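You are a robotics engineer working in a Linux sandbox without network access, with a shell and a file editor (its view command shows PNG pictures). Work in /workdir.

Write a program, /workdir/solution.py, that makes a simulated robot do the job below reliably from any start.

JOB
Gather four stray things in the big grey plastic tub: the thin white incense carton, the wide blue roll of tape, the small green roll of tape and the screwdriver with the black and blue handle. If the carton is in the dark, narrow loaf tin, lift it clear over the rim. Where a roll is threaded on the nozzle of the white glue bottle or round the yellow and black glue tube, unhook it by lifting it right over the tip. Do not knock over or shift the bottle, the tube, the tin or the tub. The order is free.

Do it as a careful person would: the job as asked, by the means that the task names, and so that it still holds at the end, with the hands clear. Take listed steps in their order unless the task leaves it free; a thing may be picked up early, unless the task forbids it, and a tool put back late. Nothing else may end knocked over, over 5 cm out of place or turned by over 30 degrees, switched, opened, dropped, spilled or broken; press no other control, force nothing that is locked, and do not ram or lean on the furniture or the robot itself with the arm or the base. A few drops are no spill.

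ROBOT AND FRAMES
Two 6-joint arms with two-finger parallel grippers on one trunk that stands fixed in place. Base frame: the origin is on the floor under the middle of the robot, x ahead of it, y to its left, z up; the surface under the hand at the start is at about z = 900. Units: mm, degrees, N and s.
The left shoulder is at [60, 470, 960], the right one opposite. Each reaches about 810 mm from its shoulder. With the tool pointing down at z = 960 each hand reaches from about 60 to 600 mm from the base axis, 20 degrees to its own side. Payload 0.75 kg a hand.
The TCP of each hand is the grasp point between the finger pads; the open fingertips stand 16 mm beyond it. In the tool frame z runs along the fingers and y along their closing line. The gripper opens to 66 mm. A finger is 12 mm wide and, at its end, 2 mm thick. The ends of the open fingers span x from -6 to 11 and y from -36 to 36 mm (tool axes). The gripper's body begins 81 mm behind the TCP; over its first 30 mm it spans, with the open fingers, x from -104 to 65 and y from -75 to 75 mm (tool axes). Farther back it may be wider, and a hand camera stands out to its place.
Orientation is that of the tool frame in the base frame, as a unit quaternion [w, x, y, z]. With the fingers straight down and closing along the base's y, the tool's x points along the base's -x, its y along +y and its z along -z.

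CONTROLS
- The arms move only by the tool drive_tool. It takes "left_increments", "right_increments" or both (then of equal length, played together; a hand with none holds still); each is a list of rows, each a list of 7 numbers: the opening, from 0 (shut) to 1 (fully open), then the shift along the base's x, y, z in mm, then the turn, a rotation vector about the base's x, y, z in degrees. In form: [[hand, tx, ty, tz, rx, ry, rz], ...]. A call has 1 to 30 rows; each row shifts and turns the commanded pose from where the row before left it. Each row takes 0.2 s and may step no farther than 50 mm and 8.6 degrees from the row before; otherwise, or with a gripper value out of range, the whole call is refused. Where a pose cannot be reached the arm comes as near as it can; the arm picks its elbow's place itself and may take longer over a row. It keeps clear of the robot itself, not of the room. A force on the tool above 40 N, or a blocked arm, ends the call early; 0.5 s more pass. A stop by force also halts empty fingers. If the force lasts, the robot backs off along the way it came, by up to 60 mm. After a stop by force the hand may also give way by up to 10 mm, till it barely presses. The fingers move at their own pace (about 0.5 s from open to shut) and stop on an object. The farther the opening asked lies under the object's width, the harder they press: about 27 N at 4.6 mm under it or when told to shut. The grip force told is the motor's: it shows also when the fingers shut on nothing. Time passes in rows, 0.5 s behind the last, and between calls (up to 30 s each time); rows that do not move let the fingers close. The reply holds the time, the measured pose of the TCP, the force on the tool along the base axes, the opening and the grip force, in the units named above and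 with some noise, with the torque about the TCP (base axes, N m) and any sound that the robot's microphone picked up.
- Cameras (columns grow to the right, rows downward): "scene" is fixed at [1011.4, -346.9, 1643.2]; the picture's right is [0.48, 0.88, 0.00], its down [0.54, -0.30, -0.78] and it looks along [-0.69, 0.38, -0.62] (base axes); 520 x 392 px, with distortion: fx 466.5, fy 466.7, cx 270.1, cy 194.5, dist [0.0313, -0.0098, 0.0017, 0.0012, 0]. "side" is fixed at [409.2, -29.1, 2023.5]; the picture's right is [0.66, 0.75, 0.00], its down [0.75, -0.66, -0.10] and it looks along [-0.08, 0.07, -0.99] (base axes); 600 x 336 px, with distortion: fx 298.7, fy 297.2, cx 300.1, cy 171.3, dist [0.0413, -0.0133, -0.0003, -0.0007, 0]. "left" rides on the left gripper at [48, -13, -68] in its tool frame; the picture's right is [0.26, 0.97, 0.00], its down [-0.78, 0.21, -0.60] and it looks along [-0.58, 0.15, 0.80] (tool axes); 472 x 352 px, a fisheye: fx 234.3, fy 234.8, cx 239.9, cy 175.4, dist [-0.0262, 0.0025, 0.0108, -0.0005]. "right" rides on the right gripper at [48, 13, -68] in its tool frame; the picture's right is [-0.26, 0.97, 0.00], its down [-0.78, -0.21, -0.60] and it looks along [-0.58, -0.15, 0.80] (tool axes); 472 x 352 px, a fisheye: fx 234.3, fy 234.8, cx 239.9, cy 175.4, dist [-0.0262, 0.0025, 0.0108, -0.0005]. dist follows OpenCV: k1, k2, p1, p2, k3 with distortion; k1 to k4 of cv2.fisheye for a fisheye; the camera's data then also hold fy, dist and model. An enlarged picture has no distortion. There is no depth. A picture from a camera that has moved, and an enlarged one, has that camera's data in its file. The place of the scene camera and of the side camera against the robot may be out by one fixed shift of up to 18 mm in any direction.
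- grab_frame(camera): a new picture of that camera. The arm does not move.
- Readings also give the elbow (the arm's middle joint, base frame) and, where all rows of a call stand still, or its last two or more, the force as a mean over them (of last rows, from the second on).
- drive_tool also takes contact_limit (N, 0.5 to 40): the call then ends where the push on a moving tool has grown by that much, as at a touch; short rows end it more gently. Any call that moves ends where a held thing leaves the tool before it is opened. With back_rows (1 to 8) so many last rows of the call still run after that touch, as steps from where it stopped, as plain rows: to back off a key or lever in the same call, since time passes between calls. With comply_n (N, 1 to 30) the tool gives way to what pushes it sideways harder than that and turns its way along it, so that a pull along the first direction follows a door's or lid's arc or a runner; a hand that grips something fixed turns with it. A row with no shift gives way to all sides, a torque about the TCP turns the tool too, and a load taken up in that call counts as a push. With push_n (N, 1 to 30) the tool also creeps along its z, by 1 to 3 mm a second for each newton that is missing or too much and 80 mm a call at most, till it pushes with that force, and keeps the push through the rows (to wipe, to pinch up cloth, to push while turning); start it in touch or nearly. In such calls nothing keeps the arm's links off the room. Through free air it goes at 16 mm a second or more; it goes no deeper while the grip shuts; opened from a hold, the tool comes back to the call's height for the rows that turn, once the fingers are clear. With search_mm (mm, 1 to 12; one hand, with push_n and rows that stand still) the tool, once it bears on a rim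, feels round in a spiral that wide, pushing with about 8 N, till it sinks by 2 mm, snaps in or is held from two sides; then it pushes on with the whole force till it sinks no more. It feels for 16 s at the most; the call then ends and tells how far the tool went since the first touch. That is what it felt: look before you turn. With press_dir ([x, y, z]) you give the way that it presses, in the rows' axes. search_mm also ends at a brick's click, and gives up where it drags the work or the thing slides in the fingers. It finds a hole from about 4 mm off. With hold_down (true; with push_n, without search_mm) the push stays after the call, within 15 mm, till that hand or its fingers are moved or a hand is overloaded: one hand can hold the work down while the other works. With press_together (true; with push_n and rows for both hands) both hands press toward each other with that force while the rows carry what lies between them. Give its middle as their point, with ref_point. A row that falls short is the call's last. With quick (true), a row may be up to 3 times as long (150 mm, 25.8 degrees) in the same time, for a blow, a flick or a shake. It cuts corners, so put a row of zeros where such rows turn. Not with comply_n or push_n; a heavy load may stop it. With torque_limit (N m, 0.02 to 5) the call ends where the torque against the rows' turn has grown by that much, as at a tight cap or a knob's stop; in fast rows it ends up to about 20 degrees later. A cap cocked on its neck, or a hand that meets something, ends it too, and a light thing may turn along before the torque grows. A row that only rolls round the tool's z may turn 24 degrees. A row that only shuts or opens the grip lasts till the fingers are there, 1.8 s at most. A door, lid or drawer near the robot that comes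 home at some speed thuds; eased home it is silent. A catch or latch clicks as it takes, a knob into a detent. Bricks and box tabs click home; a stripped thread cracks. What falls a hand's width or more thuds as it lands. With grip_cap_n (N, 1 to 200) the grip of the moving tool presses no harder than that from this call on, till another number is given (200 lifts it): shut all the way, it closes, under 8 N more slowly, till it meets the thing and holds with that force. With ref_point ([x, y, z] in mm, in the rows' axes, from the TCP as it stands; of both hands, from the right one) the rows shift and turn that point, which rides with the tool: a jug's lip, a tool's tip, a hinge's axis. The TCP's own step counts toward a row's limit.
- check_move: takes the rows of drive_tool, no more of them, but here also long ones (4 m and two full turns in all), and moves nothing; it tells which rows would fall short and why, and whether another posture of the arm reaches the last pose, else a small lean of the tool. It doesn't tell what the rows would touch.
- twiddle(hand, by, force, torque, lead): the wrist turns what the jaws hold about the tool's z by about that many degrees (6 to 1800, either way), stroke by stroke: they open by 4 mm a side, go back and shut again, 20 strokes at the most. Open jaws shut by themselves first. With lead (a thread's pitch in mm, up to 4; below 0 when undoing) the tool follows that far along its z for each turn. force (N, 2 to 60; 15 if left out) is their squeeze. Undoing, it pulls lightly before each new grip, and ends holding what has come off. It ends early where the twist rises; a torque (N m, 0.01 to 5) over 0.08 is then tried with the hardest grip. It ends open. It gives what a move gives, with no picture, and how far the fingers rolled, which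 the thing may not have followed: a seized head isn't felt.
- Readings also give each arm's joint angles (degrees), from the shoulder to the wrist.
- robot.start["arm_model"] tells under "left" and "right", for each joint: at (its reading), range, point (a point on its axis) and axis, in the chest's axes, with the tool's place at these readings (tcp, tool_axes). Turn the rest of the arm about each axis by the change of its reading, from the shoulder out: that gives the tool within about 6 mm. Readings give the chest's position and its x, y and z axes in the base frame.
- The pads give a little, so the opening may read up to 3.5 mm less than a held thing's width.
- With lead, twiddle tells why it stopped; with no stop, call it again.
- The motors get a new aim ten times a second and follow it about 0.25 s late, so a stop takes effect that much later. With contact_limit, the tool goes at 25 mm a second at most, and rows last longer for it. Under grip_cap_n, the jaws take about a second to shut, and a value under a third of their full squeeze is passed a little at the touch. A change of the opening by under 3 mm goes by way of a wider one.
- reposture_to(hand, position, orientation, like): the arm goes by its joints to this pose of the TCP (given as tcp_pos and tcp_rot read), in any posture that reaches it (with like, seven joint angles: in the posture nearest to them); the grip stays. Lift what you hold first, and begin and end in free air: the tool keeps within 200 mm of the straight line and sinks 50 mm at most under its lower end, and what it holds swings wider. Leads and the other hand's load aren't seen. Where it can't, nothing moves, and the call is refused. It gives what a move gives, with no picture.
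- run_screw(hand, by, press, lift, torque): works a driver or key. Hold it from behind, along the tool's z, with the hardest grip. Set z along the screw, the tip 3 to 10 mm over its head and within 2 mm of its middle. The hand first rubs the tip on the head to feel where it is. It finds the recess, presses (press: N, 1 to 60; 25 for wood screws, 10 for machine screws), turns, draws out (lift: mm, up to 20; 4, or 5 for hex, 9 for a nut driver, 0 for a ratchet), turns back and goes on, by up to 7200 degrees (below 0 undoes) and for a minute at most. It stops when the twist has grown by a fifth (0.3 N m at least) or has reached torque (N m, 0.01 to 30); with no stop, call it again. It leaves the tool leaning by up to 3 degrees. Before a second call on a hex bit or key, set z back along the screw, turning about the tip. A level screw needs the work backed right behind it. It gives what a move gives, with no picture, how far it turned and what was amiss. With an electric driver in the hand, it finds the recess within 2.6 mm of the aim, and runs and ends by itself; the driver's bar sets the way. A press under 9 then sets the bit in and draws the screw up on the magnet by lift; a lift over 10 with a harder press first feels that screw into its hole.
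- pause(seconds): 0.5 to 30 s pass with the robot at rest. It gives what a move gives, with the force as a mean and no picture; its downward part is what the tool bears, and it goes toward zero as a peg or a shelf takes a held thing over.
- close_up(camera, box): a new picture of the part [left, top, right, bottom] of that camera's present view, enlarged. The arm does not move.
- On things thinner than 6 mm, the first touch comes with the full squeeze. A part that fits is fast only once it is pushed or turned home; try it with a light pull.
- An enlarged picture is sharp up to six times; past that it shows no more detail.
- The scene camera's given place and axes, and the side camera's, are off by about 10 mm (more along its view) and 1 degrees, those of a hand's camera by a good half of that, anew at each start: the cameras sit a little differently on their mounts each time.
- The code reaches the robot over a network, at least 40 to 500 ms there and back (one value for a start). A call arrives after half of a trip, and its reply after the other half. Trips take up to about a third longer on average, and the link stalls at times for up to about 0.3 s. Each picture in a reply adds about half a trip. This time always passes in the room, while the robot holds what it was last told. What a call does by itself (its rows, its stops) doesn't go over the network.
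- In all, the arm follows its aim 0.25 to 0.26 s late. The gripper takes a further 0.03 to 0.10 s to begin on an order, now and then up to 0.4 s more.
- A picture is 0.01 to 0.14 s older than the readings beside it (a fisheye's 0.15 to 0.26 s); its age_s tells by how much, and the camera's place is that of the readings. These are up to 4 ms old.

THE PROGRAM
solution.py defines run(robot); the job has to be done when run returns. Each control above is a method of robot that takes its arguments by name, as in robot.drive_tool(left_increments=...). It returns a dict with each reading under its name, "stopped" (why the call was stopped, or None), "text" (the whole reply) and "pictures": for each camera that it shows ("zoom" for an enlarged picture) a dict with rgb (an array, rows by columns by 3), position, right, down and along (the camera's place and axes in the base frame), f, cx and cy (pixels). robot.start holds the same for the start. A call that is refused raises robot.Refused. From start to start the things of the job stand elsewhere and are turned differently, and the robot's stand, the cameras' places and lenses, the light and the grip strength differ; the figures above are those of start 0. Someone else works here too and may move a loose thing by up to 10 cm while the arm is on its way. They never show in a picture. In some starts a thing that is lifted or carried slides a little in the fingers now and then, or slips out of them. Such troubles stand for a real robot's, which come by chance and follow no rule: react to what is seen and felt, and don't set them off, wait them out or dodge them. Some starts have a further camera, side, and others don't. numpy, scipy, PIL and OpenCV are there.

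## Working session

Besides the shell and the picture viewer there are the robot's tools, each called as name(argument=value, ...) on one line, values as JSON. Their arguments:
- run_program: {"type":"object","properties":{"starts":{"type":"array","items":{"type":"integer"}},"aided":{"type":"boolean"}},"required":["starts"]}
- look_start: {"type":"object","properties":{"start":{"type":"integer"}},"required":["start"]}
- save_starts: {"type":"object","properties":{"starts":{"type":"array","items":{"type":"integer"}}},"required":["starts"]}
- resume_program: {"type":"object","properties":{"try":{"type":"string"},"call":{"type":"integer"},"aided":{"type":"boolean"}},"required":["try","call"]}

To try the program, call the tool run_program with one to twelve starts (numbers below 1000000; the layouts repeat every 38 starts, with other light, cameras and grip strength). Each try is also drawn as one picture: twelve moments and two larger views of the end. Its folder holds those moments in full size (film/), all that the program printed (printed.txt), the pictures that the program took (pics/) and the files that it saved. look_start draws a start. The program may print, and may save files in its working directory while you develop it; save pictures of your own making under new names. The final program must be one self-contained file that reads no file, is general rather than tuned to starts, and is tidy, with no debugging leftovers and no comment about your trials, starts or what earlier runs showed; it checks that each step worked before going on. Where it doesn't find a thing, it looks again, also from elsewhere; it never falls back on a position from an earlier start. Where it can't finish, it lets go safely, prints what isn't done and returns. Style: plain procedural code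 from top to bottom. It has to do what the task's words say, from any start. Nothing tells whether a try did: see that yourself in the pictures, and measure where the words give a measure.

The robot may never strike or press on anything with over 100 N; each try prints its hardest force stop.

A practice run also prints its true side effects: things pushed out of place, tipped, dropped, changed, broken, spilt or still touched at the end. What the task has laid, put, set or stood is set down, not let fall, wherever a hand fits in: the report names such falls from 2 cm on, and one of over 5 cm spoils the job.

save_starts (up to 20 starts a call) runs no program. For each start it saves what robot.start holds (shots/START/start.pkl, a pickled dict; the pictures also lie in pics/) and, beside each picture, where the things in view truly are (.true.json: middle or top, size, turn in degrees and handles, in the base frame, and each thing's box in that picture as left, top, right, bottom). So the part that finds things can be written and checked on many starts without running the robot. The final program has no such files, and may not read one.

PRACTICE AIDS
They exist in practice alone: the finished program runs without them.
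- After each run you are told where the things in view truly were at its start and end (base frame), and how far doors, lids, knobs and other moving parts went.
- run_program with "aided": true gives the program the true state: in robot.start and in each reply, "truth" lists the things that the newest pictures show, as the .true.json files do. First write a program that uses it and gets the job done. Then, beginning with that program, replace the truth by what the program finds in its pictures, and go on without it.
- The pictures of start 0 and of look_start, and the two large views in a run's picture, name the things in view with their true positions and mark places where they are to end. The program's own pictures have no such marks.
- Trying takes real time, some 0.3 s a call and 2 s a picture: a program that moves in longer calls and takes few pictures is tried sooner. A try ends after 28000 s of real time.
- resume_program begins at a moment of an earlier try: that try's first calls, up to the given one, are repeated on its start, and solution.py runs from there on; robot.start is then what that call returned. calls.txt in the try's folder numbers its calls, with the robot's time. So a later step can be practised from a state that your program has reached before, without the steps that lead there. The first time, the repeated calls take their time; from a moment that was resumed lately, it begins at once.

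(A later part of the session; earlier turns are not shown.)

```bash
cd /workdir; sed -n 1,520p solution.py
```

```text
"""Gather the carton, both rolls of tape and the screwdriver in the grey tub.

The arms first look over the bench.  Those pictures show how the joints and the hand
cameras differ from their readings, and where everything stands.  Each thing is then looked
at from close by, picked up, set down on the floor of the tub and looked for there.
Units: mm, degrees, N.  Poses are true poses in the base frame unless they are called read.
"""
from collections import Counter
from functools import cache
from itertools import product
from types import SimpleNamespace as Record

import cv2
import numpy as np
from scipy.linalg import eigvalsh
from scipy.sparse import csr_matrix
from scipy.sparse.csgraph import connected_components
from scipy.spatial.transform import Rotation

# ---------------------------------------------------------------- geometry of the arms

SIDE = {'left': 1, 'right': -1}
UPPER_ARM, FOREARM, WRIST, ELBOW_BEND = 305.85, 300.0, 199.74, 11.227
JOINT_LOW = np.array([-110, -75, 29, -60, 12, -168])
JOINT_HIGH = np.array([110, 66, 150, 60, 122, 168])
EASY_REACH = 575.0  # of the wrist from the shoulder; the elbow's least bend allows 23 more
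UP = np.array([0.0, 0.0, 1.0])


def unit(v):
    return v / (np.linalg.norm(v, axis=-1, keepdims=True) + 1e-12)


def turn_y(angle):
    c, s = np.cos(np.radians(angle)), np.sin(np.radians(angle))
    return np.array([[c, 0, s], [0, 1, 0], [-s, 0, c]])


def turn_z(angle):
    c, s = np.cos(np.radians(angle)), np.sin(np.radians(angle))
    return np.array([[c, -s, 0], [s, c, 0], [0, 0, 1]])


def turn_by(vector):
    return Rotation.from_rotvec(vector, degrees=True).as_matrix()


def turn_between(before, after):
    return Rotation.from_matrix(after @ before.T).as_rotvec(degrees=True)


def heading(v):
    return np.degrees(np.arctan2(v[1], v[0]))


def wrap(angle, period=360):
    return (angle + period / 2) % period - period / 2


def shoulder(hand):
    return np.array([60.0, 470.0 * SIDE[hand], 960.0])


def tool_axes(yaw, tilt=0, spin=0):
    """Fingers down, leaning by tilt toward the heading yaw, spun about their own line."""
    return turn_z(yaw) @ turn_y(-tilt) @ turn_z(spin) @ np.diag([-1.0, 1.0, -1.0])


def arm_points(hand, q):
    """Elbow, wrist, TCP and tool axes at the six joint angles q."""
    sense = -SIDE[hand]
    waist = turn_z(sense * q[0])
    elbow = shoulder(hand) + waist @ turn_y(q[1] + ELBOW_BEND)[:, 2] * UPPER_ARM
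    forearm = waist @ turn_y(q[1] + q[2])
    wrist = elbow + forearm[:, 2] * FOREARM
    axes = forearm @ turn_z(sense * q[3]) @ turn_y(q[4]) @ turn_z(sense * q[5])
    return elbow, wrist, wrist + axes[:, 2] * WRIST, axes


def tool_pose(hand, q):
    return arm_points(hand, q)[2:]


def joints_for(hand, tcp, axes):
    """Joint angles, elbow up, that give this pose."""
    sense = -SIDE[hand]
    wrist = tcp - axes[:, 2] * WRIST - shoulder(hand)
    cosine = (wrist @ wrist - UPPER_ARM ** 2 - FOREARM ** 2) / (2 * UPPER_ARM * FOREARM)
    bend = np.arccos(np.clip(cosine, -1, 1))
    lean = (np.arctan2(np.hypot(*wrist[:2]), wrist[2])
            - np.arctan2(FOREARM * np.sin(bend), UPPER_ARM + FOREARM * np.cos(bend)))
    bend, lean = np.degrees([bend, lean])
    rest = (turn_z(heading(wrist)) @ turn_y(lean + bend)).T @ axes
    return np.array([sense * heading(wrist), lean - ELBOW_BEND, bend + ELBOW_BEND,
                     sense * heading(rest[:2, 2]), np.degrees(np.arccos(np.clip(rest[2, 2], -1, 1))),
                     sense * heading([-rest[2, 0], rest[2, 1]])])


def in_range(q):
    return bool(np.all(q > JOINT_LOW) and np.all(q < JOINT_HIGH))


def read_joints(reply, hand):
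    return np.array(reply[hand + '_joint angles'], float)[[0, 1, 3, 4, 5, 6]]


# ---------------------------------------------------------------- moving the arms

FULL_OPENING = 66.0
FAST, CARRY, STEADY, SLOW = 40, 25, 12, 5  # mm a row


def true_pose(hand, read, errors):
    tcp, axes = tool_pose(hand, read + errors[:6])
    return tcp - UP * errors[12], axes


def as_read(rig, hand, q):
    """What the joints read when the arm truly has this posture."""
    tcp, axes = tool_pose(hand, q)
    return joints_for(hand, tcp + UP * rig.errors[hand][12], axes) - rig.errors[hand][:6]


def pose_now(rig, hand):
    return true_pose(hand, read_joints(rig.reply, hand), rig.errors[hand])


def joint_lags(rig, hand, q):
    """Friction and weight leave each joint off its aim: by row 0 as it rises, row 1 as it falls."""
    _, wrist, tcp, _ = arm_points(hand, q)
    wrist_out, tcp_out = [np.linalg.norm((p - shoulder(hand))[:2]) / 1000 for p in (wrist, tcp)]
    droop = 1.5 * (tcp_out - wrist_out)
    return rig.lag[hand] + [[-0.2, -0.15 + 0.7 * wrist_out, 0.0, -0.1, droop - 0.22, -0.2],
                            [0.2, 0.7 + 3.3 * wrist_out, 0.8, 0.1, droop + 0.15, 0.2]]


def reposture(rig, hand, q):
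    """Go by the joints to a posture in free air, which also settles what the arm's aim is."""
    aim = as_read(rig, hand, q)
    tcp, axes = tool_pose(hand, aim)
    x, y, z, w = Rotation.from_matrix(axes).as_quat()
    try:
        rig.reply = rig.robot.reposture_to(hand=hand, position=tcp.tolist(), orientation=[w, x, y, z],
                                           like=np.insert(aim, 2, 0).tolist())
        rig.aim[hand] = read_joints(rig.reply, hand) if rig.reply['stopped'] else aim
    except rig.robot.Refused:
        drive(rig, {hand: q})


def ramp(hand, start, goal, step):
    """Aims that lead from one to another, with the tool's steps no longer than this."""
    poses = [tool_pose(hand, aim) for aim in np.linspace(start, goal, 5)]
    size = max(max(np.linalg.norm(p1 - p0), 5 * np.linalg.norm(turn_between(r0, r1)))
               for (p0, r0), (p1, r1) in zip(poses, poses[1:]))
    return list(np.linspace(start, goal, int(4 * size / step) + 2)[1:])


def lead_aims(rig, hand, path, step):
    """Aims, one a row, that draw the joints along the path; and each joint's last one-way run."""
    last, aims, run = read_joints(rig.reply, hand), [rig.aim[hand]], np.zeros(6)
    for q in [as_read(rig, hand, q) for q in np.reshape(path, (-1, 6))]:
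        moves = np.abs(q - last) > 0.06
        lead = -np.where(q > last, *joint_lags(rig, hand, q))
        taken_up = np.where(moves, last + lead, aims[-1])
        if step < FAST and np.abs(taken_up - aims[-1]).max() > 0.6:
            aims += ramp(hand, aims[-1], taken_up, FAST)
        aims += ramp(hand, aims[-1], np.where(moves, q + lead, taken_up), step)
        run = np.where(moves, np.where((q - last) * run > 0, run, 0) + q - last, run)
        last = np.where(moves, q, last)
    return aims, run


def drive(rig, paths, step=FAST, **options):
    """Take each named arm through its joint positions.  False if the move was stopped."""
    plans = {hand: lead_aims(rig, hand, path, step) for hand, path in paths.items()}
    count = max(len(aims) for aims, _ in plans.values()) + 1
    rows = {}
    for hand, (aims, _) in plans.items():
        poses = [tool_pose(hand, a) for a in aims + aims[-1:] * (count - len(aims))]
        rows[hand + '_increments'] = [
            [rig.opening[hand] / FULL_OPENING, *(p1 - p0).tolist(), *turn_between(r0, r1).tolist()]
            for (p0, r0), (p1, r1) in zip(poses, poses[1:])]
    for first in range(0, count - 1, 30):
        rig.reply = rig.robot.drive_tool(**{k: v[first:first + 30] for k, v in rows.items()}, **options)
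        if rig.reply['stopped']:
            rig.aim.update({hand: read_joints(rig.reply, hand) for hand in paths})
            return False
    for hand, (aims, run) in plans.items():
        rig.aim[hand] = aims[-1]
        surprise = read_joints(rig.reply, hand) - aims[-1] - joint_lags(rig, hand, aims[-1])
        trust = 0.7 if step < FAST else 0.25
        rig.lag[hand] += np.clip(surprise, -0.5, 0.5) * [run > 0.25, run < -0.25] * trust
    return True


def straight(hand, start, end, spacing=10):
    """Joint positions along the straight way between two poses."""
    shift, turn = end[0] - start[0], turn_between(start[1], end[1])
    count = int(max(np.linalg.norm(shift), 5 * np.linalg.norm(turn)) / spacing) + 1
    return np.array([joints_for(hand, start[0] + t * shift, turn_by(t * turn) @ start[1])
                     for t in np.arange(1, count + 1) / count])


# ---------------------------------------------------------------- pictures and self-calibration

# Spread of an arm's unknown errors: six joint offsets, shift and turn of its camera, and its sag.
ERROR_SPREAD = np.array([0.8, 0.4, 0.3, 3.0, 1.0, 1.5, 8, 8, 8, 0.5, 0.5, 0.4, 1.0])


def pixel_rays(lens, pixels):
    """Unit rays, in the camera's axes, through these pixels."""
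    x = (np.asarray(pixels, float) - lens.centre) / lens.focal
    if lens.fisheye is None:
        return unit(np.concatenate([x, np.ones_like(x[..., :1])], -1))
    radius = np.linalg.norm(x, axis=-1, keepdims=True) + 1e-9
    angle = radius
    for _ in range(8):
        angle = radius / np.polyval([*lens.fisheye[::-1], 1], angle ** 2)
    return np.concatenate([x * np.sin(angle) / radius, np.cos(angle)], -1)


def project(view, points):
    """Pixels at which a view shows these points."""
    v = (np.asarray(points, float) - view.eye) @ view.axes
    if view.lens.fisheye is None:
        return v[..., :2] / np.maximum(v[..., 2:], 1e-3) * view.lens.focal + view.lens.centre
    radius = np.linalg.norm(v[..., :2], axis=-1, keepdims=True) + 1e-9
    angle = np.arctan2(radius, v[..., 2:])
    bent = angle * np.polyval([*view.lens.fisheye[::-1], 1], angle ** 2)
    return v[..., :2] / radius * bent * view.lens.focal + view.lens.centre


def make_view(picture, hand, reply):
    """A hand camera's picture, with the camera's place as read, in the tool frame."""
    q = read_joints(reply, hand)
    tcp, tool = tool_pose(hand, q)
    left, _, right = np.linalg.svd(np.stack([picture[k] for k in ('right', 'down', 'along')], 1))
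    lens = Record(centre=np.array([picture['cx'], picture['cy']]),
                  focal=np.array([picture['f'], picture.get('fy', picture['f'])]),
                  fisheye=np.array(picture['dist']) if picture.get('model') == 'fisheye' else None)
    return Record(hand=hand, q=q, lens=lens, rgb=np.asarray(picture['rgb']), layers={}, boxes=[],
                  opening=reply[hand + '_gripper_width'],
                  mount=tool.T @ (picture['position'] - tcp), mount_axes=tool.T @ left @ right)


def place_view(view, errors):
    view.tcp, view.tool = true_pose(view.hand, view.q, errors)
    view.eye = view.tcp + view.tool @ (view.mount + errors[6:9])
    view.axes = view.tool @ turn_by(errors[9:12]) @ view.mount_axes


def free_pixels(views):
    """Pixels of a hand's camera that show the room: the rest is dark in every view."""
    bright = np.percentile([cv2.GaussianBlur(v.rgb.max(2), (0, 0), 1) for v in views], 90, axis=0)
    _, patches = cv2.connectedComponents((bright < 0.55 * np.percentile(bright, 75)).astype(np.uint8))
    at_border = np.unique(np.concatenate([patches[-1], patches[:, 0], patches[:, -1]]))
    free = ~np.isin(patches, at_border[at_border > 0])
    return cv2.erode(free.astype(np.uint8), np.ones((5, 5))) > 0


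def white_level(views, free):
    """The colour in which a camera shows the light grey of the bench."""
    pixels = np.vstack([v.rgb[free][::7] for v in views]).astype(np.float32)
    low, high = np.percentile(pixels.sum(1), [55, 85])
    return np.median(pixels[(pixels.sum(1) > low) & (pixels.sum(1) <= high)], 0)


def find_features(view):
    grey = cv2.cvtColor(view.rgb, cv2.COLOR_RGB2GRAY)
    inner = cv2.erode(view.free.astype(np.uint8), np.ones((7, 7)))
    sift = cv2.SIFT_create(1200, 3, 0.012, 10, 1.6, cv2.CV_32F, True)
    spots, marks = sift.detectAndCompute(grey, inner)
    marks = np.zeros((0, 128), np.float32) if marks is None else marks
    view.rays = pixel_rays(view.lens, np.reshape([s.pt for s in spots], (-1, 2)))
    view.marks = np.sqrt(marks / (marks.sum(1, keepdims=True) + 1e-6))


def match_views(a, b):
    """Pairs of feature numbers that look alike in two views."""
    if min(len(a.marks), len(b.marks)) < 10:
        return np.zeros((0, 2), int)
    distance = 1 - a.marks @ b.marks.T
    best, (nearest, second) = distance.argmin(1), np.partition(distance, 1, axis=1)[:, :2].T
    sure = (nearest < 0.6 * second) & (distance.argmin(0)[best] == np.arange(len(best)))
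    return np.stack([np.flatnonzero(sure), best[sure]], 1)


def epipolar_miss(eye_a, ray_a, eye_b, ray_b):
    """Angle by which two rays miss each other."""
    base = unit(eye_b - eye_a)
    across_a, across_b = np.cross(base, ray_a), np.cross(base, ray_b)
    size = np.sqrt((across_a ** 2).sum(-1) + (across_b ** 2).sum(-1) + 1e-6)
    return np.degrees((across_a * ray_b).sum(-1, keepdims=True) / size[:, None])


def meeting_points(eyes, rays, track, weight):
    """For each track the point nearest to its rays."""
    across = (np.eye(3) - rays[:, :, None] * rays[:, None, :]) * weight[:, None, None]
    adder = csr_matrix((np.ones(len(track)), (track, np.arange(len(track)))))
    left = (adder @ across.reshape(-1, 9)).reshape(-1, 3, 3) + 1e-9 * np.eye(3)
    return np.linalg.solve(left, (adder @ np.einsum('nij,nj->ni', across, eyes))[..., None])[..., 0]


def robust_step(misses, x, spread, scale, noise):
    """One step of a fit that discounts misses beyond scale; x is expected within spread of 0."""
    miss = misses(x)
    slope = np.stack([(misses(x + step) - miss) * 100 for step in np.diag(spread) / 100], -1)
    flat, step = slope.reshape(-1, len(x)), np.zeros(len(x))
    for _ in range(6):
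        size = ((miss + slope @ step) ** 2).sum(1) / scale ** 2
        weight = np.repeat(1 / (noise * (1 + size)) ** 2, miss.shape[1])
        step = -np.linalg.solve(flat.T @ (flat * weight[:, None]) + np.eye(len(x)),
                                flat.T @ (weight * miss.ravel()) + x / spread)
    return x + step * spread


def calibrate(rig):
    """Fit both arms' errors so that the rays to like features meet.

    Returns how many rays do so, of the hand that has fewer.
    """
    views, spread = rig.views, np.tile(ERROR_SPREAD, 2)
    starts = np.cumsum([0] + [len(v.rays) for v in views])
    owner = np.repeat(np.arange(len(views)), np.diff(starts))
    rays = np.vstack([v.rays for v in views])
    first, second = np.vstack([pairs + starts[[i, j]] for i, j, pairs in rig.matches]).T

    def sights(x, *groups):
        for view in views:
            place_view(view, x[:13] if view.hand == 'left' else x[13:])
        eyes, axes = np.array([v.eye for v in views]), np.array([v.axes for v in views])
        return [part for group in groups for part in
                (eyes[owner[group]], np.einsum('nij,nj->ni', axes[owner[group]], rays[group]))]

    def pair_misses(x):
        return epipolar_miss(*sights(x, first, second))

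    def track_misses(x):
        eyes, lines = sights(x, seen)
        return np.degrees(unit(meeting_points(eyes, lines, track, weight)[track] - eyes) - lines)

    x = np.concatenate([rig.errors['left'], rig.errors['right']])
    for scale in (3, 1.5, 0.7, 0.3, 0.2):
        x = robust_step(pair_misses, x, spread, scale, max(scale, 0.3))
    good = np.abs(pair_misses(x)[:, 0]) < 0.3
    links = csr_matrix((np.ones(good.sum()), (first[good], second[good])), shape=(len(rays),) * 2)
    family = connected_components(links, directed=False)[1]
    seen = np.flatnonzero(np.bincount(family)[family] >= 3)
    track = np.unique(family[seen], return_inverse=True)[1]
    weight = np.ones(len(seen))
    for scale in (1, 0.5, 0.3, 0.3, 0.25, 0.25):
        for _ in range(2):
            eyes, lines = sights(x, seen)
            to_point = meeting_points(eyes, lines, track, weight)[track] - eyes
            miss = np.degrees(np.linalg.norm(unit(to_point) - lines, axis=1))
            weight = 1e5 / (1e4 + (to_point ** 2).sum(1)) / (1 + (miss / scale) ** 2) ** 2
        x = robust_step(track_misses, x, spread, scale, 0.15)
    rig.errors = {'left': x[:13], 'right': x[13:]}
    sights(x)
    return min(sum(views[i].hand == hand for i in owner[seen[miss < 0.3]]) for hand in SIDE)


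# ---------------------------------------------------------------- looking over the bench

# Heading from the shoulder toward the middle, reach, height, tilt and spin of the tool.
SURVEY = [(-5, 270, 1250, 35, -120), (0, 400, 1150, 0, -90), (5, 400, 1150, 35, -60),
          (10, 370, 1140, 0, 0), (10, 260, 1290, 30, 20), (5, 330, 1280, 25, 90),
          (15, 440, 1150, 30, 130), (25, 420, 1140, -5, 80), (25, 350, 1160, -5, -30),
          (30, 480, 1170, 15, -90), (40, 440, 1270, 30, -45), (45, 330, 1140, 30, -15),
          (40, 360, 1170, 0, 30), (50, 380, 1280, 25, 90), (45, 520, 1150, 25, 120),
          (55, 460, 1190, 15, 0)]
PARKED = (0, 260, 1200, 0, 0)


def posture(hand, toward, reach, height, tilt, spin):
    yaw = -SIDE[hand] * toward
    tcp = shoulder(hand) * [1, 1, 0] + turn_z(yaw)[:, 0] * reach + UP * height
    return joints_for(hand, tcp, tool_axes(yaw, tilt, spin * SIDE[hand]))


def beside_fingers(view):
    """Pixels that the fingers, at their present opening, do not hide."""
    shown = np.ones(view.rgb.shape[:2], np.uint8)
    fingers = view.tcp + finger_skin(round(view.opening)) @ view.tool.T
    for finger in project(view, fingers).astype(np.int32):
        for cut in range(finger.shape[1] - 2):
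            cv2.fillConvexPoly(shown, cv2.convexHull(finger[:, cut:cut + 2].reshape(-1, 2)), 0)
    return cv2.erode(shown, np.ones((7, 7))) > 0


def take_view(rig, hand):
    view = make_view(rig.robot.grab_frame(camera=hand)['pictures'][hand], hand, rig.reply)
    place_view(view, rig.errors[hand])
    view.boxes = boxes_of(rig)
    if hand in rig.free:
        view.free, view.white = rig.free[hand] & beside_fingers(view), rig.white[hand]
    return view


def add_view(rig, view):
    """Keep a view for the calibration."""
    find_features(view)
    for number, other in enumerate(rig.views):
        pairs = match_views(view, other)
        if len(pairs) >= 12:
            rig.matches.append((len(rig.views), number, pairs))
    rig.views.append(view)


def look_over(rig, hands=tuple(SIDE)):
    """Pictures of the whole bench, from other sides than the time before.

    One arm looks from its own side to the middle while the other goes the opposite way.
    """
    flip, views = (1, 1, 1, 1, (-1) ** rig.surveys), []
    rig.surveys += 1
    for hand in hands:
        reposture(rig, hand, posture(hand, *PARKED))
    for pair in zip(SURVEY, SURVEY[::-1]):
        entries = dict(zip(SIDE, pair))
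        drive(rig, {hand: posture(hand, *np.multiply(entries[hand], flip)) for hand in hands})
        views += [take_view(rig, hand) for hand in hands]
    drive(rig, {hand: posture(hand, *PARKED) for hand in hands})
    return views


def learn_cameras(rig, views):
    """Calibrate both arms and cameras with these views added; whether there was enough to go by."""
    for hand in SIDE:
        own = [view for view in views if view.hand == hand]
        rig.free[hand] = free_pixels(own)
        rig.white[hand] = white_level(own, rig.free[hand])
    for view in views:
        view.free, view.white = rig.free[view.hand], rig.white[view.hand]
        add_view(rig, view)
    return len(rig.matches) > 10 and calibrate(rig) > 150


def new_rig(robot):
    """All that is known of the robot and the bench."""
    return Record(robot=robot, reply=robot.start, way_out=[],
                  aim={hand: read_joints(robot.start, hand) for hand in SIDE},
                  opening={hand: FULL_OPENING for hand in SIDE},
                  lag={hand: np.zeros((2, 6)) for hand in SIDE},
                  errors={hand: np.zeros(13) for hand in SIDE},
                  views=[], matches=[], free={}, white={}, surveys=0,
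                  things={}, lost=set(), tried=Counter(), failures=Counter())


# ---------------------------------------------------------------- finding things

BENCH, FLOOR = 900.0, 904.0  # heights of the bench and of the floors of tub and tin
BENCH_AREA = ((170, 860), (-640, 640))
TUB_SIZE, TIN_SIZE = np.array([250, 300, 90.0]), np.array([250, 130, 70.0])
CARTON_SIZE = np.array([172, 26, 14.0])
ROLL_SIZE = {'green roll': (31, 20.5, 17, 19), 'blue roll': (56, 40.5, 38, 25)}  # radii, height
HANDLE = np.array([(-45.5, 6), (-42, 10.7), (-33, 14), (-15, 15.7), (0, 15.8), (20, 13.6), (39, 10.3),
                   (46, 11.6), (53, 13.8), (60.5, 11.5), (63.5, 4.5)])  # radius along the screwdriver
SCREWDRIVER_TIP = 123
WALLS = {'tub': ((242, 289), (246, 296)), 'tin': ((216, 96), (243, 123))}  # sizes at floor and rim
BOTTLE_SEAT = 1021.0  # height on which a roll rests on the bottle
# The layer and the height by which each of the things that stay is found, and the least score.
LANDMARKS = {'tub': ('edges', 990, 0.3), 'tin': ('edges', 970, 0.3),
             'bottle': ('purple', 1046, 0.08), 'tube': ('yellow', 1042, 0.2)}
LAYER = {'carton': 'white', 'green roll': 'green', 'blue roll': 'blue', 'screwdriver': 'black'}
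SURE_SCORE = {'carton': 0.9, 'green roll': 0.6, 'blue roll': 0.55, 'screwdriver': 0.8}
HALF_HEIGHT = {'carton': 7.0, 'green roll': 9.5, 'blue roll': 12.5, 'screwdriver': 15.5}
HALF_WIDTH = {'carton': 13.0, 'green roll': 31.0, 'blue roll': 56.0, 'screwdriver': 16.0}
FLAT, ON_SIDE = np.eye(3), np.array([[1.0, 0, 0], [0, 0, -1], [0, 1, 0]])  # axes at heading 0


def circle(radius, height, count=40):
    angle = np.arange(count) * 2 * np.pi / count
    return np.stack([radius * np.cos(angle), radius * np.sin(angle), np.full(count, height)], 1)


def on_side(axes):
    return abs(axes[2, 2]) < 0.6


def resting(kind, axes):
    """The level way of lying that is nearest to these axes, and the height of the middle then."""
    return (ON_SIDE, HALF_WIDTH[kind]) if on_side(axes) else (FLAT, HALF_HEIGHT[kind])


def corners_of(thing):
    """Points, in a thing's own frame, whose hull is what its colour layer shows of it."""
    if thing.kind == 'carton':  # only the faces that look upward: the others are in shade
        corners = np.array(list(product((-1, 1), repeat=3)))
        return corners[(corners * thing.axes[2]).max(1) > 0.35] * CARTON_SIZE / 2
    if thing.kind == 'screwdriver':
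        return np.vstack([circle(radius, along, 20) for along, radius in HANDLE])[:, [2, 0, 1]]
    outer, _, _, height = ROLL_SIZE[thing.kind]
    return np.vstack([circle(outer, -height / 2), circle(outer, height / 2)])


def rounded_box(u, v, size, radius):
    """Signed distance from a rectangle with round corners."""
    du, dv = np.abs(u) - size[0] / 2 + radius, np.abs(v) - size[1] / 2 + radius
    return np.hypot(np.maximum(du, 0), np.maximum(dv, 0)) + np.minimum(np.maximum(du, dv), 0) - radius


def outside_rim(box, points):
    """How far points lie outside the rim of the tub or the tin, seen from above."""
    u, v, _ = np.moveaxis((points - box.centre) @ box.axes, -1, 0)
    return rounded_box(u, v, WALLS[box.kind][1], 14)


def plan_distance(kind, u, v):
    """Signed distance from what is matched of a thing when it is seen from above."""
    if kind == 'tub':
        return np.abs(rounded_box(u, v, TUB_SIZE - 3, 14)) - 3.5
    if kind == 'tin':
        return np.abs(rounded_box(u, v, TIN_SIZE - 8, 14)) - 7
    if kind == 'carton':
        return rounded_box(u, v, CARTON_SIZE, 1)
    if kind == 'screwdriver':
        return np.min([np.hypot(u - np.clip(along, -45 + r, 64 - r), v) - r
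                       for along in range(-45, 64, 4) for r in [np.interp(along, *HANDLE.T)]], 0)
    if kind == 'bottle':
```

```bash
cd /workdir; sed -n 520,980p solution.py
```

```text
    if kind == 'bottle':
        return np.hypot(u, v) - 11
    if kind == 'tube':
        return rounded_box(u, v, (7, 46), 2)
    if kind == 'roll on edge':
        return rounded_box(u, v, (54, 22), 2)
    outer, core, _, _ = ROLL_SIZE[kind]
    return np.abs(np.hypot(u, v) - (outer + core) / 2) - (outer - core) / 2


def layer_of(view, name):
    """How much each pixel looks like the named colour, from about 0 to 1."""
    rgb = cv2.GaussianBlur(view.rgb.astype(np.float32), (0, 0), 0.6) / view.white
    red, green, blue = cv2.split(rgb)
    total = red + green + blue + 0.25
    if name == 'grey':
        return np.log(total) / 1.2
    if name == 'white':
        return np.log(rgb.min(2) + 0.1) / 1.1
    if name == 'black':
        return -np.log(np.minimum(red, 1) + 0.25) / 1.0
    excess = {'blue': (blue - red) / 0.24 - np.maximum(red - green, 0) / 0.1,
              'green': (green - np.maximum(red, blue)) / 0.2,
              'purple': (np.minimum(red, blue) - green) / 0.12,
              'yellow': (np.minimum(red, green) - blue) / 0.25}[name]
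    return np.clip(excess / total, 0, 1.2)


def sample(image, pixels, outside=np.nan):
    pixels = np.asarray(pixels, np.float32)
    return cv2.remap(image, pixels, None, cv2.INTER_LINEAR, borderValue=outside)


def masked_layer(view, name):
    if name not in view.layers:
        view.layers = {name: np.where(view.free, layer_of(view, name), np.nan).astype(np.float32)}
    return view.layers[name]


def in_sight(view, points):
    """Which points are not hidden by the walls of the tub or the tin."""
    shown = np.ones(points.shape[:-1], bool)
    for box in view.boxes:
        height = points[..., 2:]
        share = np.clip((box.centre[2] - height) / np.maximum(view.eye[2] - height, 1), 0, 1)
        at_rim = outside_rim(box, points + share * (view.eye - points))
        shown &= (share[..., 0] == 0) | (at_rim * np.sign(outside_rim(box, points)) > 7)
    return shown


def plan_map(views, name, height, area, cell=2.0):
    """The views' median of a layer, or of its edges, on a level plane; with the plane's points."""
    xs, ys = [np.arange(low, high, cell) for low, high in area]
    grid = np.stack([*np.meshgrid(xs, ys, indexing='ij'), np.full((len(xs), len(ys)), height)], -1)
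    stack = []
    for view in views:
        ray = unit(grid - view.eye)
        level = sample(masked_layer(view, 'grey' if name == 'edges' else name), project(view, grid))
        if name == 'edges':
            level = np.minimum(np.hypot(*np.gradient(level)) * 40 / cell, 1.5)
        elif name in LAYER.values():
            level[~in_sight(view, grid)] = np.nan
        stack.append(np.where(ray[..., 2] < -0.55, level, np.nan).astype(np.float32))
    stack = np.sort(stack, 0)
    count = np.isfinite(stack).sum(0)[None]
    low, high = [np.take_along_axis(stack, rank // 2, 0)[0] for rank in (count - 1, count)]
    return np.where(count[0] >= min(2, len(views)), (low + high) / 2, np.nan).astype(np.float32), grid


def match_plan(kind, level, grid, yaws, evenness):
    """Score, place and yaw at which a thing's shape stands out best from its surroundings."""
    cell = grid[1, 0, 0] - grid[0, 0, 0]
    reach = {'tub': 210, 'tin': 155, 'carton': 100, 'screwdriver': 80}.get(kind, 70)
    steps = np.arange(-(reach // cell), reach // cell + 1) * cell
    x, y = np.meshgrid(steps, steps, indexing='ij')
    known, level = np.isfinite(level).astype(np.float32), np.nan_to_num(level)
    best = (-np.inf, grid[0, 0], 0)
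    for yaw in yaws:
        c, s = turn_z(yaw)[:2, 0]
        distance = plan_distance(kind, c * x + s * y, c * y - s * x)
        score = np.zeros_like(level)
        for sign, zone in ((1, distance < -1), (-1, (distance > 2) & (distance < 10))):
            kernel = (zone / zone.sum()).astype(np.float32)
            share, total, squares = [cv2.filter2D(m, -1, kernel, borderType=cv2.BORDER_CONSTANT)
                                     for m in (known, level, level ** 2)]
            mean = total / np.maximum(share, 0.01)
            scatter = np.sqrt(np.maximum(squares / np.maximum(share, 0.01) - mean ** 2, 0))
            score += np.where(share > 0.6, sign * mean - evenness * scatter, -9)
        peak = np.unravel_index(score.argmax(), score.shape)
        best = max(best, (score[peak], grid[peak], yaw), key=lambda entry: entry[0])
    return best


def around(point, reach):
    return [(c - reach, c + reach) for c in point[:2]]


def search(views, kind, layer, height, area):
    """The best match for a thing at this height: over the whole area first, then finely."""
    span = 360 if kind == 'screwdriver' else 1 if kind in ('bottle', *ROLL_SIZE) else 180
    pitch, evenness = (4, 0.2) if layer == 'edges' else (8, 0.5)
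    rough = plan_map(views, layer, height, area, 2.0 if kind in ('tube', 'bottle') else 3.0)
    _, place, yaw = match_plan(kind, *rough, range(0, span, pitch), evenness)
    fine = plan_map(views, layer, height, around(place, 190 if layer == 'edges' else 110), 1.5)
    yaws = yaw + np.linspace(-0.75, 0.75, 9) * pitch if span > 1 else [0]
    score, place, yaw = match_plan(kind, *fine, yaws, evenness)
    return Record(kind=kind, centre=place.copy(), axes=turn_z(yaw), score=float(score))


def outline(view, thing):
    """Points along a thing's outline in a view, and the outward direction there in the picture."""
    corners = thing.centre + corners_of(thing) @ thing.axes.T
    look = unit(thing.centre - view.eye)
    side = unit(np.cross(look, view.axes[:, 1]))
    depth = np.maximum((corners - view.eye) @ look, 1)
    flat = (corners - view.eye) @ np.stack([side, np.cross(look, side)], 1) / depth[:, None]
    order = cv2.convexHull((flat * 1000).astype(np.float32), returnPoints=False)[:, 0]
    order = np.append(order, order[0])
    sides = np.linalg.norm(np.diff(flat[order], axis=0), axis=1)
    length = np.append(0, np.cumsum(np.ones_like(sides) if thing.kind == 'carton' else sides))
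    at = (np.arange(96) + 0.5) / 96 * length[-1]
    loops = [([np.stack([np.interp(s, length, c) for c in corners[order].T], 1)
               for s in (at, at + length[-1] / 500)], 1)]
    if thing.kind == 'screwdriver':  # the hull bridges the handle's neck
        for line in loops[0][0]:
            along = (line - thing.centre) @ thing.axes[:, 0]
            middle, neck = thing.centre + np.outer(along, thing.axes[:, 0]), (along > 0) & (along < 53)
            line[neck] = (middle + unit(line - middle) * np.interp(along, *HANDLE.T)[:, None])[neck]
    if thing.kind in ROLL_SIZE and abs(look @ thing.axes[:, 2]) > 0.4:
        _, core, _, height = ROLL_SIZE[thing.kind]
        ring = thing.centre + circle(core, -np.sign(look @ thing.axes[:, 2]) * height / 2, 320) @ thing.axes.T
        loops.append(([ring[::8], ring[1::8]], -1))
    points, normals = [], []
    for (here, ahead), outward in loops:
        pixels = project(view, here)
        normal = unit(project(view, ahead) - pixels)[:, ::-1] * [1, -1]
        points.append(here)
        normals.append(normal * outward * np.sign((normal * (pixels - pixels.mean(0))).sum()))
    return np.vstack(points), np.vstack(normals)


def find_edges(view, thing, reach):
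    """Where a thing's colour ends near its expected outline, within reach mm."""
    points, normals = outline(view, thing)
    pixels = project(view, points)
    scale = np.linalg.norm(thing.centre - view.eye) / view.lens.focal[0]
    reach = max(reach / scale, 2.5)
    offsets = np.arange(-int(2 * reach) - 5, int(2 * reach) + 6) / 2
    profile = sample(masked_layer(view, LAYER[thing.kind]),
                     pixels[:, None] + offsets[:, None] * normals[:, None])
    kernel = np.array([[1, 2, 3, 3, 2, 0, -2, -3, -3, -2, -1]], np.float32) / 11
    fall = cv2.filter2D(profile, -1, kernel)[:, 5:-5]
    shown = np.isfinite(fall[:, len(offsets) // 2 - 5]) & in_sight(view, points)
    fall = np.nan_to_num(fall)
    peak = (fall * (1 - 0.4 * (offsets[5:-5] / reach) ** 2))[:, 1:-1].argmax(1) + 1
    before, top, after = [fall[np.arange(len(fall)), peak + k] for k in (-1, 0, 1)]
    bend = np.minimum(before + after - 2 * top, -1e-6)
    shift = offsets[5:-5][peak] + np.clip((before - after) / bend, -2, 2) / 4
    found = shown & (top > max(0.1, 0.3 * np.median(np.append(top[shown], 0))))
    sense = unit(np.stack([((project(view, points + axis) - pixels) * normals).sum(1)
                           for axis in thing.axes.T[:2]], 1))
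    return Record(view=view, own=((points - thing.centre) @ thing.axes)[found], normals=normals[found],
                  pixels=(pixels + shift[:, None] * normals)[found],
                  shown=sense[shown], close=sense[found & (np.abs(shift) * scale < max(1.5 * scale, 1))])


def facing(views, point):
    """The views that look down on a point."""
    rays = [unit(point - view.eye) for view in views]
    return [view for view, ray in zip(views, rays) if ray @ view.axes[:, 2] > 0.45 and ray[2] < -0.45]


def fit_thing(views, guess, shift=(15, 15, 5), turn=(3, 3, 10), reach=12, frame=np.eye(3)):
    """Move a thing's model, by about shift and turn in this frame, until its outline lies on the edges.

    Its score is the share of the outline that does so, counted in the direction where that is least.
    """
    spread, x = np.array([*shift, *turn, 0.4], float), np.zeros(7)

    def moved(x):
        return Record(kind=guess.kind, centre=guess.centre + frame @ x[:3],
                      axes=turn_by(frame @ x[3:6]) @ guess.axes)

    def misses(x):
        thing = moved(x)
        return np.concatenate([np.zeros(1)] + [
            ((project(e.view, thing.centre + e.own @ thing.axes.T) - e.pixels) * e.normals).sum(1) + x[6]
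            for e in edges])[:, None]

    for part in (1, 1, 0.6, 0.4, 0.25, 0.2):
        edges = [find_edges(view, moved(x), reach * part) for view in views]
        x = robust_step(misses, x, spread, max(reach * part / 3, 1), 2.0)
    thing = moved(x)
    edges = [find_edges(view, thing, 3) for view in views]
    close = np.vstack([np.zeros((1, 2))] + [e.close for e in edges])
    shown = np.vstack([np.zeros((1, 2))] + [e.shown for e in edges])
    thing.score = eigvalsh(close.T @ close, shown.T @ shown + np.eye(2))[0]
    return thing


def boxes_of(rig):
    return [rig.things[kind] for kind in WALLS if kind in rig.things]


def laid_flat(rig, thing):
    """A fitted thing put level on the surface under it, unless it is clearly tilted or off it."""
    boxed = any(outside_rim(box, thing.centre) < 0 for box in boxes_of(rig))
    seated = thing.kind == 'green roll' and thing.centre[2] > BOTTLE_SEAT - 10
    rest, half = resting(thing.kind, thing.axes)
    middle = (BOTTLE_SEAT if seated else FLOOR if boxed else BENCH) + half
    axes = turn_z(heading(thing.axes[:, 0])) @ rest
    if abs(middle - thing.centre[2]) > 10 or np.linalg.norm(turn_between(axes, thing.axes)) > 9:
        return thing
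    return Record(kind=thing.kind, centre=np.append(thing.centre[:2], middle), axes=axes, score=thing.score)


def guesses_for(rig, views, kind):
    """Where a thing may be, the likeliest first."""
    last = [rig.things[kind]] if kind in rig.things else []
    yield from last
    areas = [BENCH_AREA] + [around(thing.centre, 210) for thing in last + boxes_of(rig)]
    ways = ([(BOTTLE_SEAT, FLAT)] * (kind == 'green roll') + [(FLOOR, FLAT)]
            + [(FLOOR, ON_SIDE)] * (kind != 'screwdriver') + [(930, FLAT), (970, FLAT)]
            + [(945, turn_y(-25)), (945, turn_y(25))] * (kind not in ROLL_SIZE))
    for (base, axes), area in product(ways, areas):
        half = resting(kind, axes)[1]
        if kind in ROLL_SIZE and on_side(axes):
            found = search(views, 'roll on edge', LAYER[kind], base + 2 * half - 10, area)
        else:
            found = search(views, kind, LAYER[kind], base + half * (1 if kind == 'screwdriver' else 2), area)
        yield Record(kind=kind, centre=np.append(found.centre[:2], base + half), axes=found.axes @ axes)


def locate(rig, views, kind):
    """The best fit of a loose thing to the views, or None if nothing fits well enough."""
    best = Record(score=0)
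    for guess in guesses_for(rig, views, kind):
        near = facing(views, guess.centre)
        fits = [fit_thing(near, guess, (15, 15, 8), (1, 1, 10))]
        if kind == 'screwdriver':  # its handle looks much the same end for end
            turned = Record(kind=kind, centre=guess.centre + 18 * guess.axes[:, 0],
                            axes=guess.axes @ turn_z(180))
            fits.append(fit_thing(near, turned, (15, 15, 8), (1, 1, 10)))
        fit = max(fits, key=lambda fit: fit.score)
        for _ in range(2 if fit.score < SURE_SCORE[kind] else 0):  # it may lie aslant
            turn = (20 if kind in ROLL_SIZE else 1, 20, 15)
            fit = fit_thing(near, fit, (15, 15, 15), turn, 18, fit.axes)
            fits.append(fit)
        best = max(best, *fits, key=lambda fit: fit.score)
        if best.score > SURE_SCORE[kind]:
            break
    if best.score < 0.75 * SURE_SCORE[kind]:
        return None
    if kind in ROLL_SIZE and on_side(best.axes):  # spin it so that its y points up
        level = unit(np.cross(UP, best.axes[:, 2]))
        best.axes = np.stack([level, np.cross(best.axes[:, 2], level), best.axes[:, 2]], 1)
    return best


# ---------------------------------------------------------------- room for the hand and its load

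# Cuts through a finger: z, least and greatest x, inner and outer y beyond half the opening.
FINGER = np.array([(16, 3, 8, 0, 2), (8, -2, 10, 0.7, 4.7), (0, -6, 11, 1.4, 7.5), (-17, -14, 15, 3, 14.5),
                   (-37, -23, 21, 4.7, 23.5), (-48, -27, 30, 5.7, 26), (-72, -20, 21, 6.5, 26)])
HAND_BOXES = [((-19, 30), (-76, 76), (-97, -72)), ((-33, 15), (-20, 20), (-130, -97)),
              ((-70, -33), (-15, 15), (-135, -112)), ((-112, -62), (-24, 24), (-138, -92)),
              ((30, 67), (-28, 28), (-94, -68))]
TOP = {'tub': 990.0, 'tin': 970.0, 'bottle': 1075.0, 'tube': 1050.0}
BOTTLE_STEPS = [(33, 1008), (27, 1015), (21, 1019), (14.5, 1048), (7, 1062), (4, 1075)]  # radius, top


def box_skin(box, spacing=13):
    lines = [np.linspace(low, high, int((high - low) / spacing) + 2) for low, high in box]
    points = np.stack(np.meshgrid(*lines), -1).reshape(-1, 3)
    return points[(points[:, :, None] == np.array(box)).any((1, 2))]


HAND_SKIN = np.vstack([box_skin(box) for box in HAND_BOXES])


@cache
def finger_skin(opening):
    """Points on the fingers, in the tool frame, by finger, line along it and cut."""
    z = np.array([16, 12, 8, 4, 0, -5, -11, -17, -24, -31, -37, -43, -48, -60, -72])
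    low, high, inner, outer = [np.interp(-z, -FINGER[:, 0], c) for c in FINGER.T[1:]]
    return np.array([[np.stack([x, side * (opening / 2 + y), z], 1)
                      for x in (low, (low + high) / 2, high) for y in (inner, outer)] for side in (-1, 1)])


@cache
def skin_of(kind):
    """Points on a thing, in its own frame."""
    if kind == 'carton':
        return box_skin(np.stack([-CARTON_SIZE, CARTON_SIZE], 1) / 2, 15)
    if kind == 'screwdriver':
        profile = [*HANDLE, *((along, 4) for along in range(75, SCREWDRIVER_TIP + 1, 12))]
        return np.vstack([circle(radius, along, 4) for along, radius in profile])[:, [2, 0, 1]]
    outer, _, hole, height = ROLL_SIZE[kind]
    return np.vstack([circle(radius, z, 24) for radius in (outer, hole) for z in (-height / 2, height / 2)])


def skin(thing):
    return thing.centre + skin_of(thing.kind) @ thing.axes.T


def extruded(across, along):
    return np.hypot(np.maximum(across, 0), np.maximum(along, 0)) + np.minimum(np.maximum(across, along), 0)


def distance_from(thing, points):
    """Signed distance of points from a thing."""
    u, v, w = np.moveaxis((points - thing.centre) @ thing.axes, -1, 0)
    kind, z = thing.kind, points[..., 2]
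    if kind in WALLS:
        size = [np.interp(z, (FLOOR, TOP[kind]), ends) for ends in zip(*WALLS[kind])]
        return extruded(np.abs(rounded_box(u, v, size, 14)) - 3, z - TOP[kind])
    if kind == 'bottle':
        return np.min([extruded(np.hypot(u, v) - radius, z - top) for radius, top in BOTTLE_STEPS], 0)
    if kind == 'tube':
        size = [np.interp(z, (935, TOP[kind]), (31, end)) for end in (4, 48)]
        return extruded(rounded_box(u, v, size, size[0] / 2), z - TOP[kind])
    if kind == 'carton':
        return extruded(rounded_box(u, v, CARTON_SIZE, 0), np.abs(w) - HALF_HEIGHT[kind])
    if kind == 'screwdriver':
        beyond_ends = np.maximum(HANDLE[0, 0] - u, u - SCREWDRIVER_TIP)
        return extruded(np.hypot(v, w) - np.interp(u, *HANDLE.T), beyond_ends)
    outer, _, hole, height = ROLL_SIZE[kind]
    return extruded(np.abs(np.hypot(u, v) - (outer + hole) / 2) - (outer - hole) / 2, np.abs(w) - height / 2)


def depth_in(tub, points):
    """How far points lie within the outline of the tub's floor."""
    u, v, _ = np.moveaxis((points - tub.centre) @ tub.axes, -1, 0)
    return -rounded_box(u, v, WALLS['tub'][0], 14) - 2


def distance(rig, points, skip=None):
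    """Distance of points from everything that stands on the bench but the thing to skip."""
    low, high = points.reshape(-1, 3).min(0), points.reshape(-1, 3).max(0)
    nearest = np.full(points.shape[:-1], 100.0)
    for thing in rig.things.values():
        apart = np.linalg.norm((thing.centre - np.clip(thing.centre, low, high))[:2])
        if thing.kind != skip and apart < (270 if thing.kind in WALLS else 170):
            nearest = np.minimum(nearest, distance_from(thing, points))
    return nearest


def carried(load, tcp, axes):
    """A thing known in the tool frame, in the base frame."""
    return Record(kind=load.kind, centre=tcp + axes @ load.centre, axes=axes @ load.axes)


def as_load(thing, tcp, axes):
    return Record(kind=thing.kind, centre=(thing.centre - tcp) @ axes, axes=axes.T @ thing.axes)


def hand_room(rig, hand, tcp, axes, opening, skip=None):
    """Least distance of an arm from the things around it; negative if it cannot take this pose."""
    q = joints_for(hand, tcp, axes)
    if not in_range(q):
        return -50.0
    elbow, wrist, _, _ = arm_points(hand, q)
    links = np.vstack([np.linspace(elbow, wrist, 12), wrist + np.outer((25, 50), axes[:, 2])])
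    body = np.vstack([tcp + HAND_SKIN @ axes.T, links])
    fingers = tcp + finger_skin(opening).reshape(-1, 3) @ axes.T
    girth = np.repeat((3, 40, 0), (len(HAND_SKIN), len(links), len(fingers)))
    over_floor = (body[:, 2] - girth[:len(body)]).min() - FLOOR
    return min((distance(rig, np.vstack([body, fingers]), skip) - girth).min(), over_floor)


def load_room(rig, load, tcp, axes):
    return distance(rig, skin(carried(load, tcp, axes)), load.kind).min()


# ---------------------------------------------------------------- planning grasps, places and ways

PAD = np.array([3.5, 0.0, 4.0])  # the middle of the fingers' hold, in the tool frame
TIP_GAP = 2.5  # how far the fingertips stay over what a thing lies on
OVER = 22.0  # how far a load passes over a rim or a tip
SAFE = 14.0  # more room than this is not sought


def crowding(room):
    """The cost of having this little room; other costs are weighed against it."""
    return np.maximum(SAFE - room, 0) ** 2 / 8 + 100 * (room < 1)


def stretch(hand, tcp, axes):
    """How far a pose lies beyond the easy reach; there, the joints' friction reads as a large force."""
    return np.maximum(np.linalg.norm(tcp - axes[:, 2] * WRIST - shoulder(hand), axis=-1) - EASY_REACH, 0)


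def strain(hand, tcp, axes):
    """The cost of reaching this far."""
    beyond = stretch(hand, tcp, axes)
    return beyond ** 2 / 40 + 100 * (beyond > 23)


def peg_of(rig, thing):
    """The bottle or tube on which a roll is threaded, if any."""
    for peg in (rig.things.get('bottle'), rig.things.get('tube')):
        if peg and thing.kind in ROLL_SIZE:
            if np.linalg.norm((peg.centre - thing.centre)[:2]) < ROLL_SIZE[thing.kind][2]:
                return peg
    return None


def holds(rig, thing):
    """Ways to hold a thing.

    Each gives the point, the heading of the fingers' plane and its lean, the width there,
    the opening to come with, and the way from the point to the thing's middle once it is held.
    """
    if thing.kind not in ROLL_SIZE or on_side(thing.axes):
        width = 2 * (HALF_HEIGHT if on_side(thing.axes) else HALF_WIDTH)[thing.kind]
        spots = {'carton': [(0, 0, 0), (-30, 0, 0), (30, 0, 0)], 'screwdriver': [(0, 0, 0)],
                 'green roll': [(0, 20, 0)], 'blue roll': [(0, 45, 0)]}[thing.kind] @ thing.axes.T
        for spot, flip, lean, play in product(spots, (0, 180), (0, -7, 7, -14, 14), (20, 12, 6)):
            yield thing.centre + spot, heading(thing.axes[:, 0]) + flip, lean, width, width + play, -spot
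        return
    (outer, _, hole, _), peg = ROLL_SIZE[thing.kind], peg_of(rig, thing)
    if 2 * outer < FULL_OPENING and peg:
        yield from ((thing.centre, yaw, 0, 2 * outer, FULL_OPENING, np.zeros(3)) for yaw in range(0, 360, 10))
        return
    # A roll that is pinched by its wall is drawn after the fingers, best off its peg's side, and
    # farther where they lean and tip it.  Beside a peg there may be room for the fingertips only.
    off_peg = (thing.centre - peg.centre) * [1, 1, 0] if peg else np.zeros(3)
    shifts = [(0, 0)] + [(-13, 7), (-4, 7), (6, 7)] * bool(peg)
    for turn, side, lean, (skew, rise) in product(range(0, 360, 15), (-1, 1), (0, 7, 14, 21), shifts):
        across = unit(thing.axes[:, :2] @ (turn_z(turn)[:, 1] @ thing.axes[:, :2]))
        along, spoke = unit(np.cross(across, UP)), across * side * (outer + hole) / 2 + rise * UP
        draw = int(max(0, side * across @ off_peg + lean - 26) / 2)
        point = thing.centre - 0.15 * off_peg - side * draw * across + spoke + skew * along
        if not skew or np.linalg.norm(0.85 * off_peg + skew * along) < hole - 19:
            yield (point, heading(along), -side * lean, outer - hole,
                   outer - hole + 16 + lean // 4 + 2 * draw, -spoke - skew * along / 2)


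def over_base(tcp, axes, width, base):
    """The TCP, raised if need be so that the fingertips stay off the surface at height base."""
    rise = UP - axes[:, 1] * axes[2, 1]  # between the fingers
    return tcp + rise / rise[2] * max(0, base + TIP_GAP - (tcp + finger_skin(width) @ axes.T)[..., 2].min())


def lift_way(rig, grasp, tcp, axes):
    """TCP positions that take a load up clear of what surrounds it, and the least room on the way."""
    def room_at(point):
        return min(hand_room(rig, grasp.hand, point, axes, grasp.width, thing.kind),
                   1.3 * load_room(rig, grasp.load, point, axes), 1.3 * SAFE)

    thing = carried(grasp.load, tcp, axes)
    peg = peg_of(rig, thing)
    rise = TOP[peg.kind if peg else 'tub'] + OVER - skin(thing)[:, 2].min()
    swerves = np.vstack([np.zeros(3), circle(1.5, 0, 4), circle(4, 0, 8)]) + UP * 8
    way, least = [tcp], np.inf
    while way[-1][2] < tcp[2] + rise:
        rooms = [room_at(way[-1] + swerves[0])]
        rooms += [room_at(way[-1] + swerve) for swerve in swerves[1:] if rooms[0] < 1.3 * SAFE]
        best = np.argmax(rooms - 0.1 * np.linalg.norm(swerves[:len(rooms), :2], axis=1))
        way.append(way[-1] + swerves[best])
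        least = min(least, rooms[best] + max(0, 70 - (way[-1] - tcp)[2]) / 3)
```

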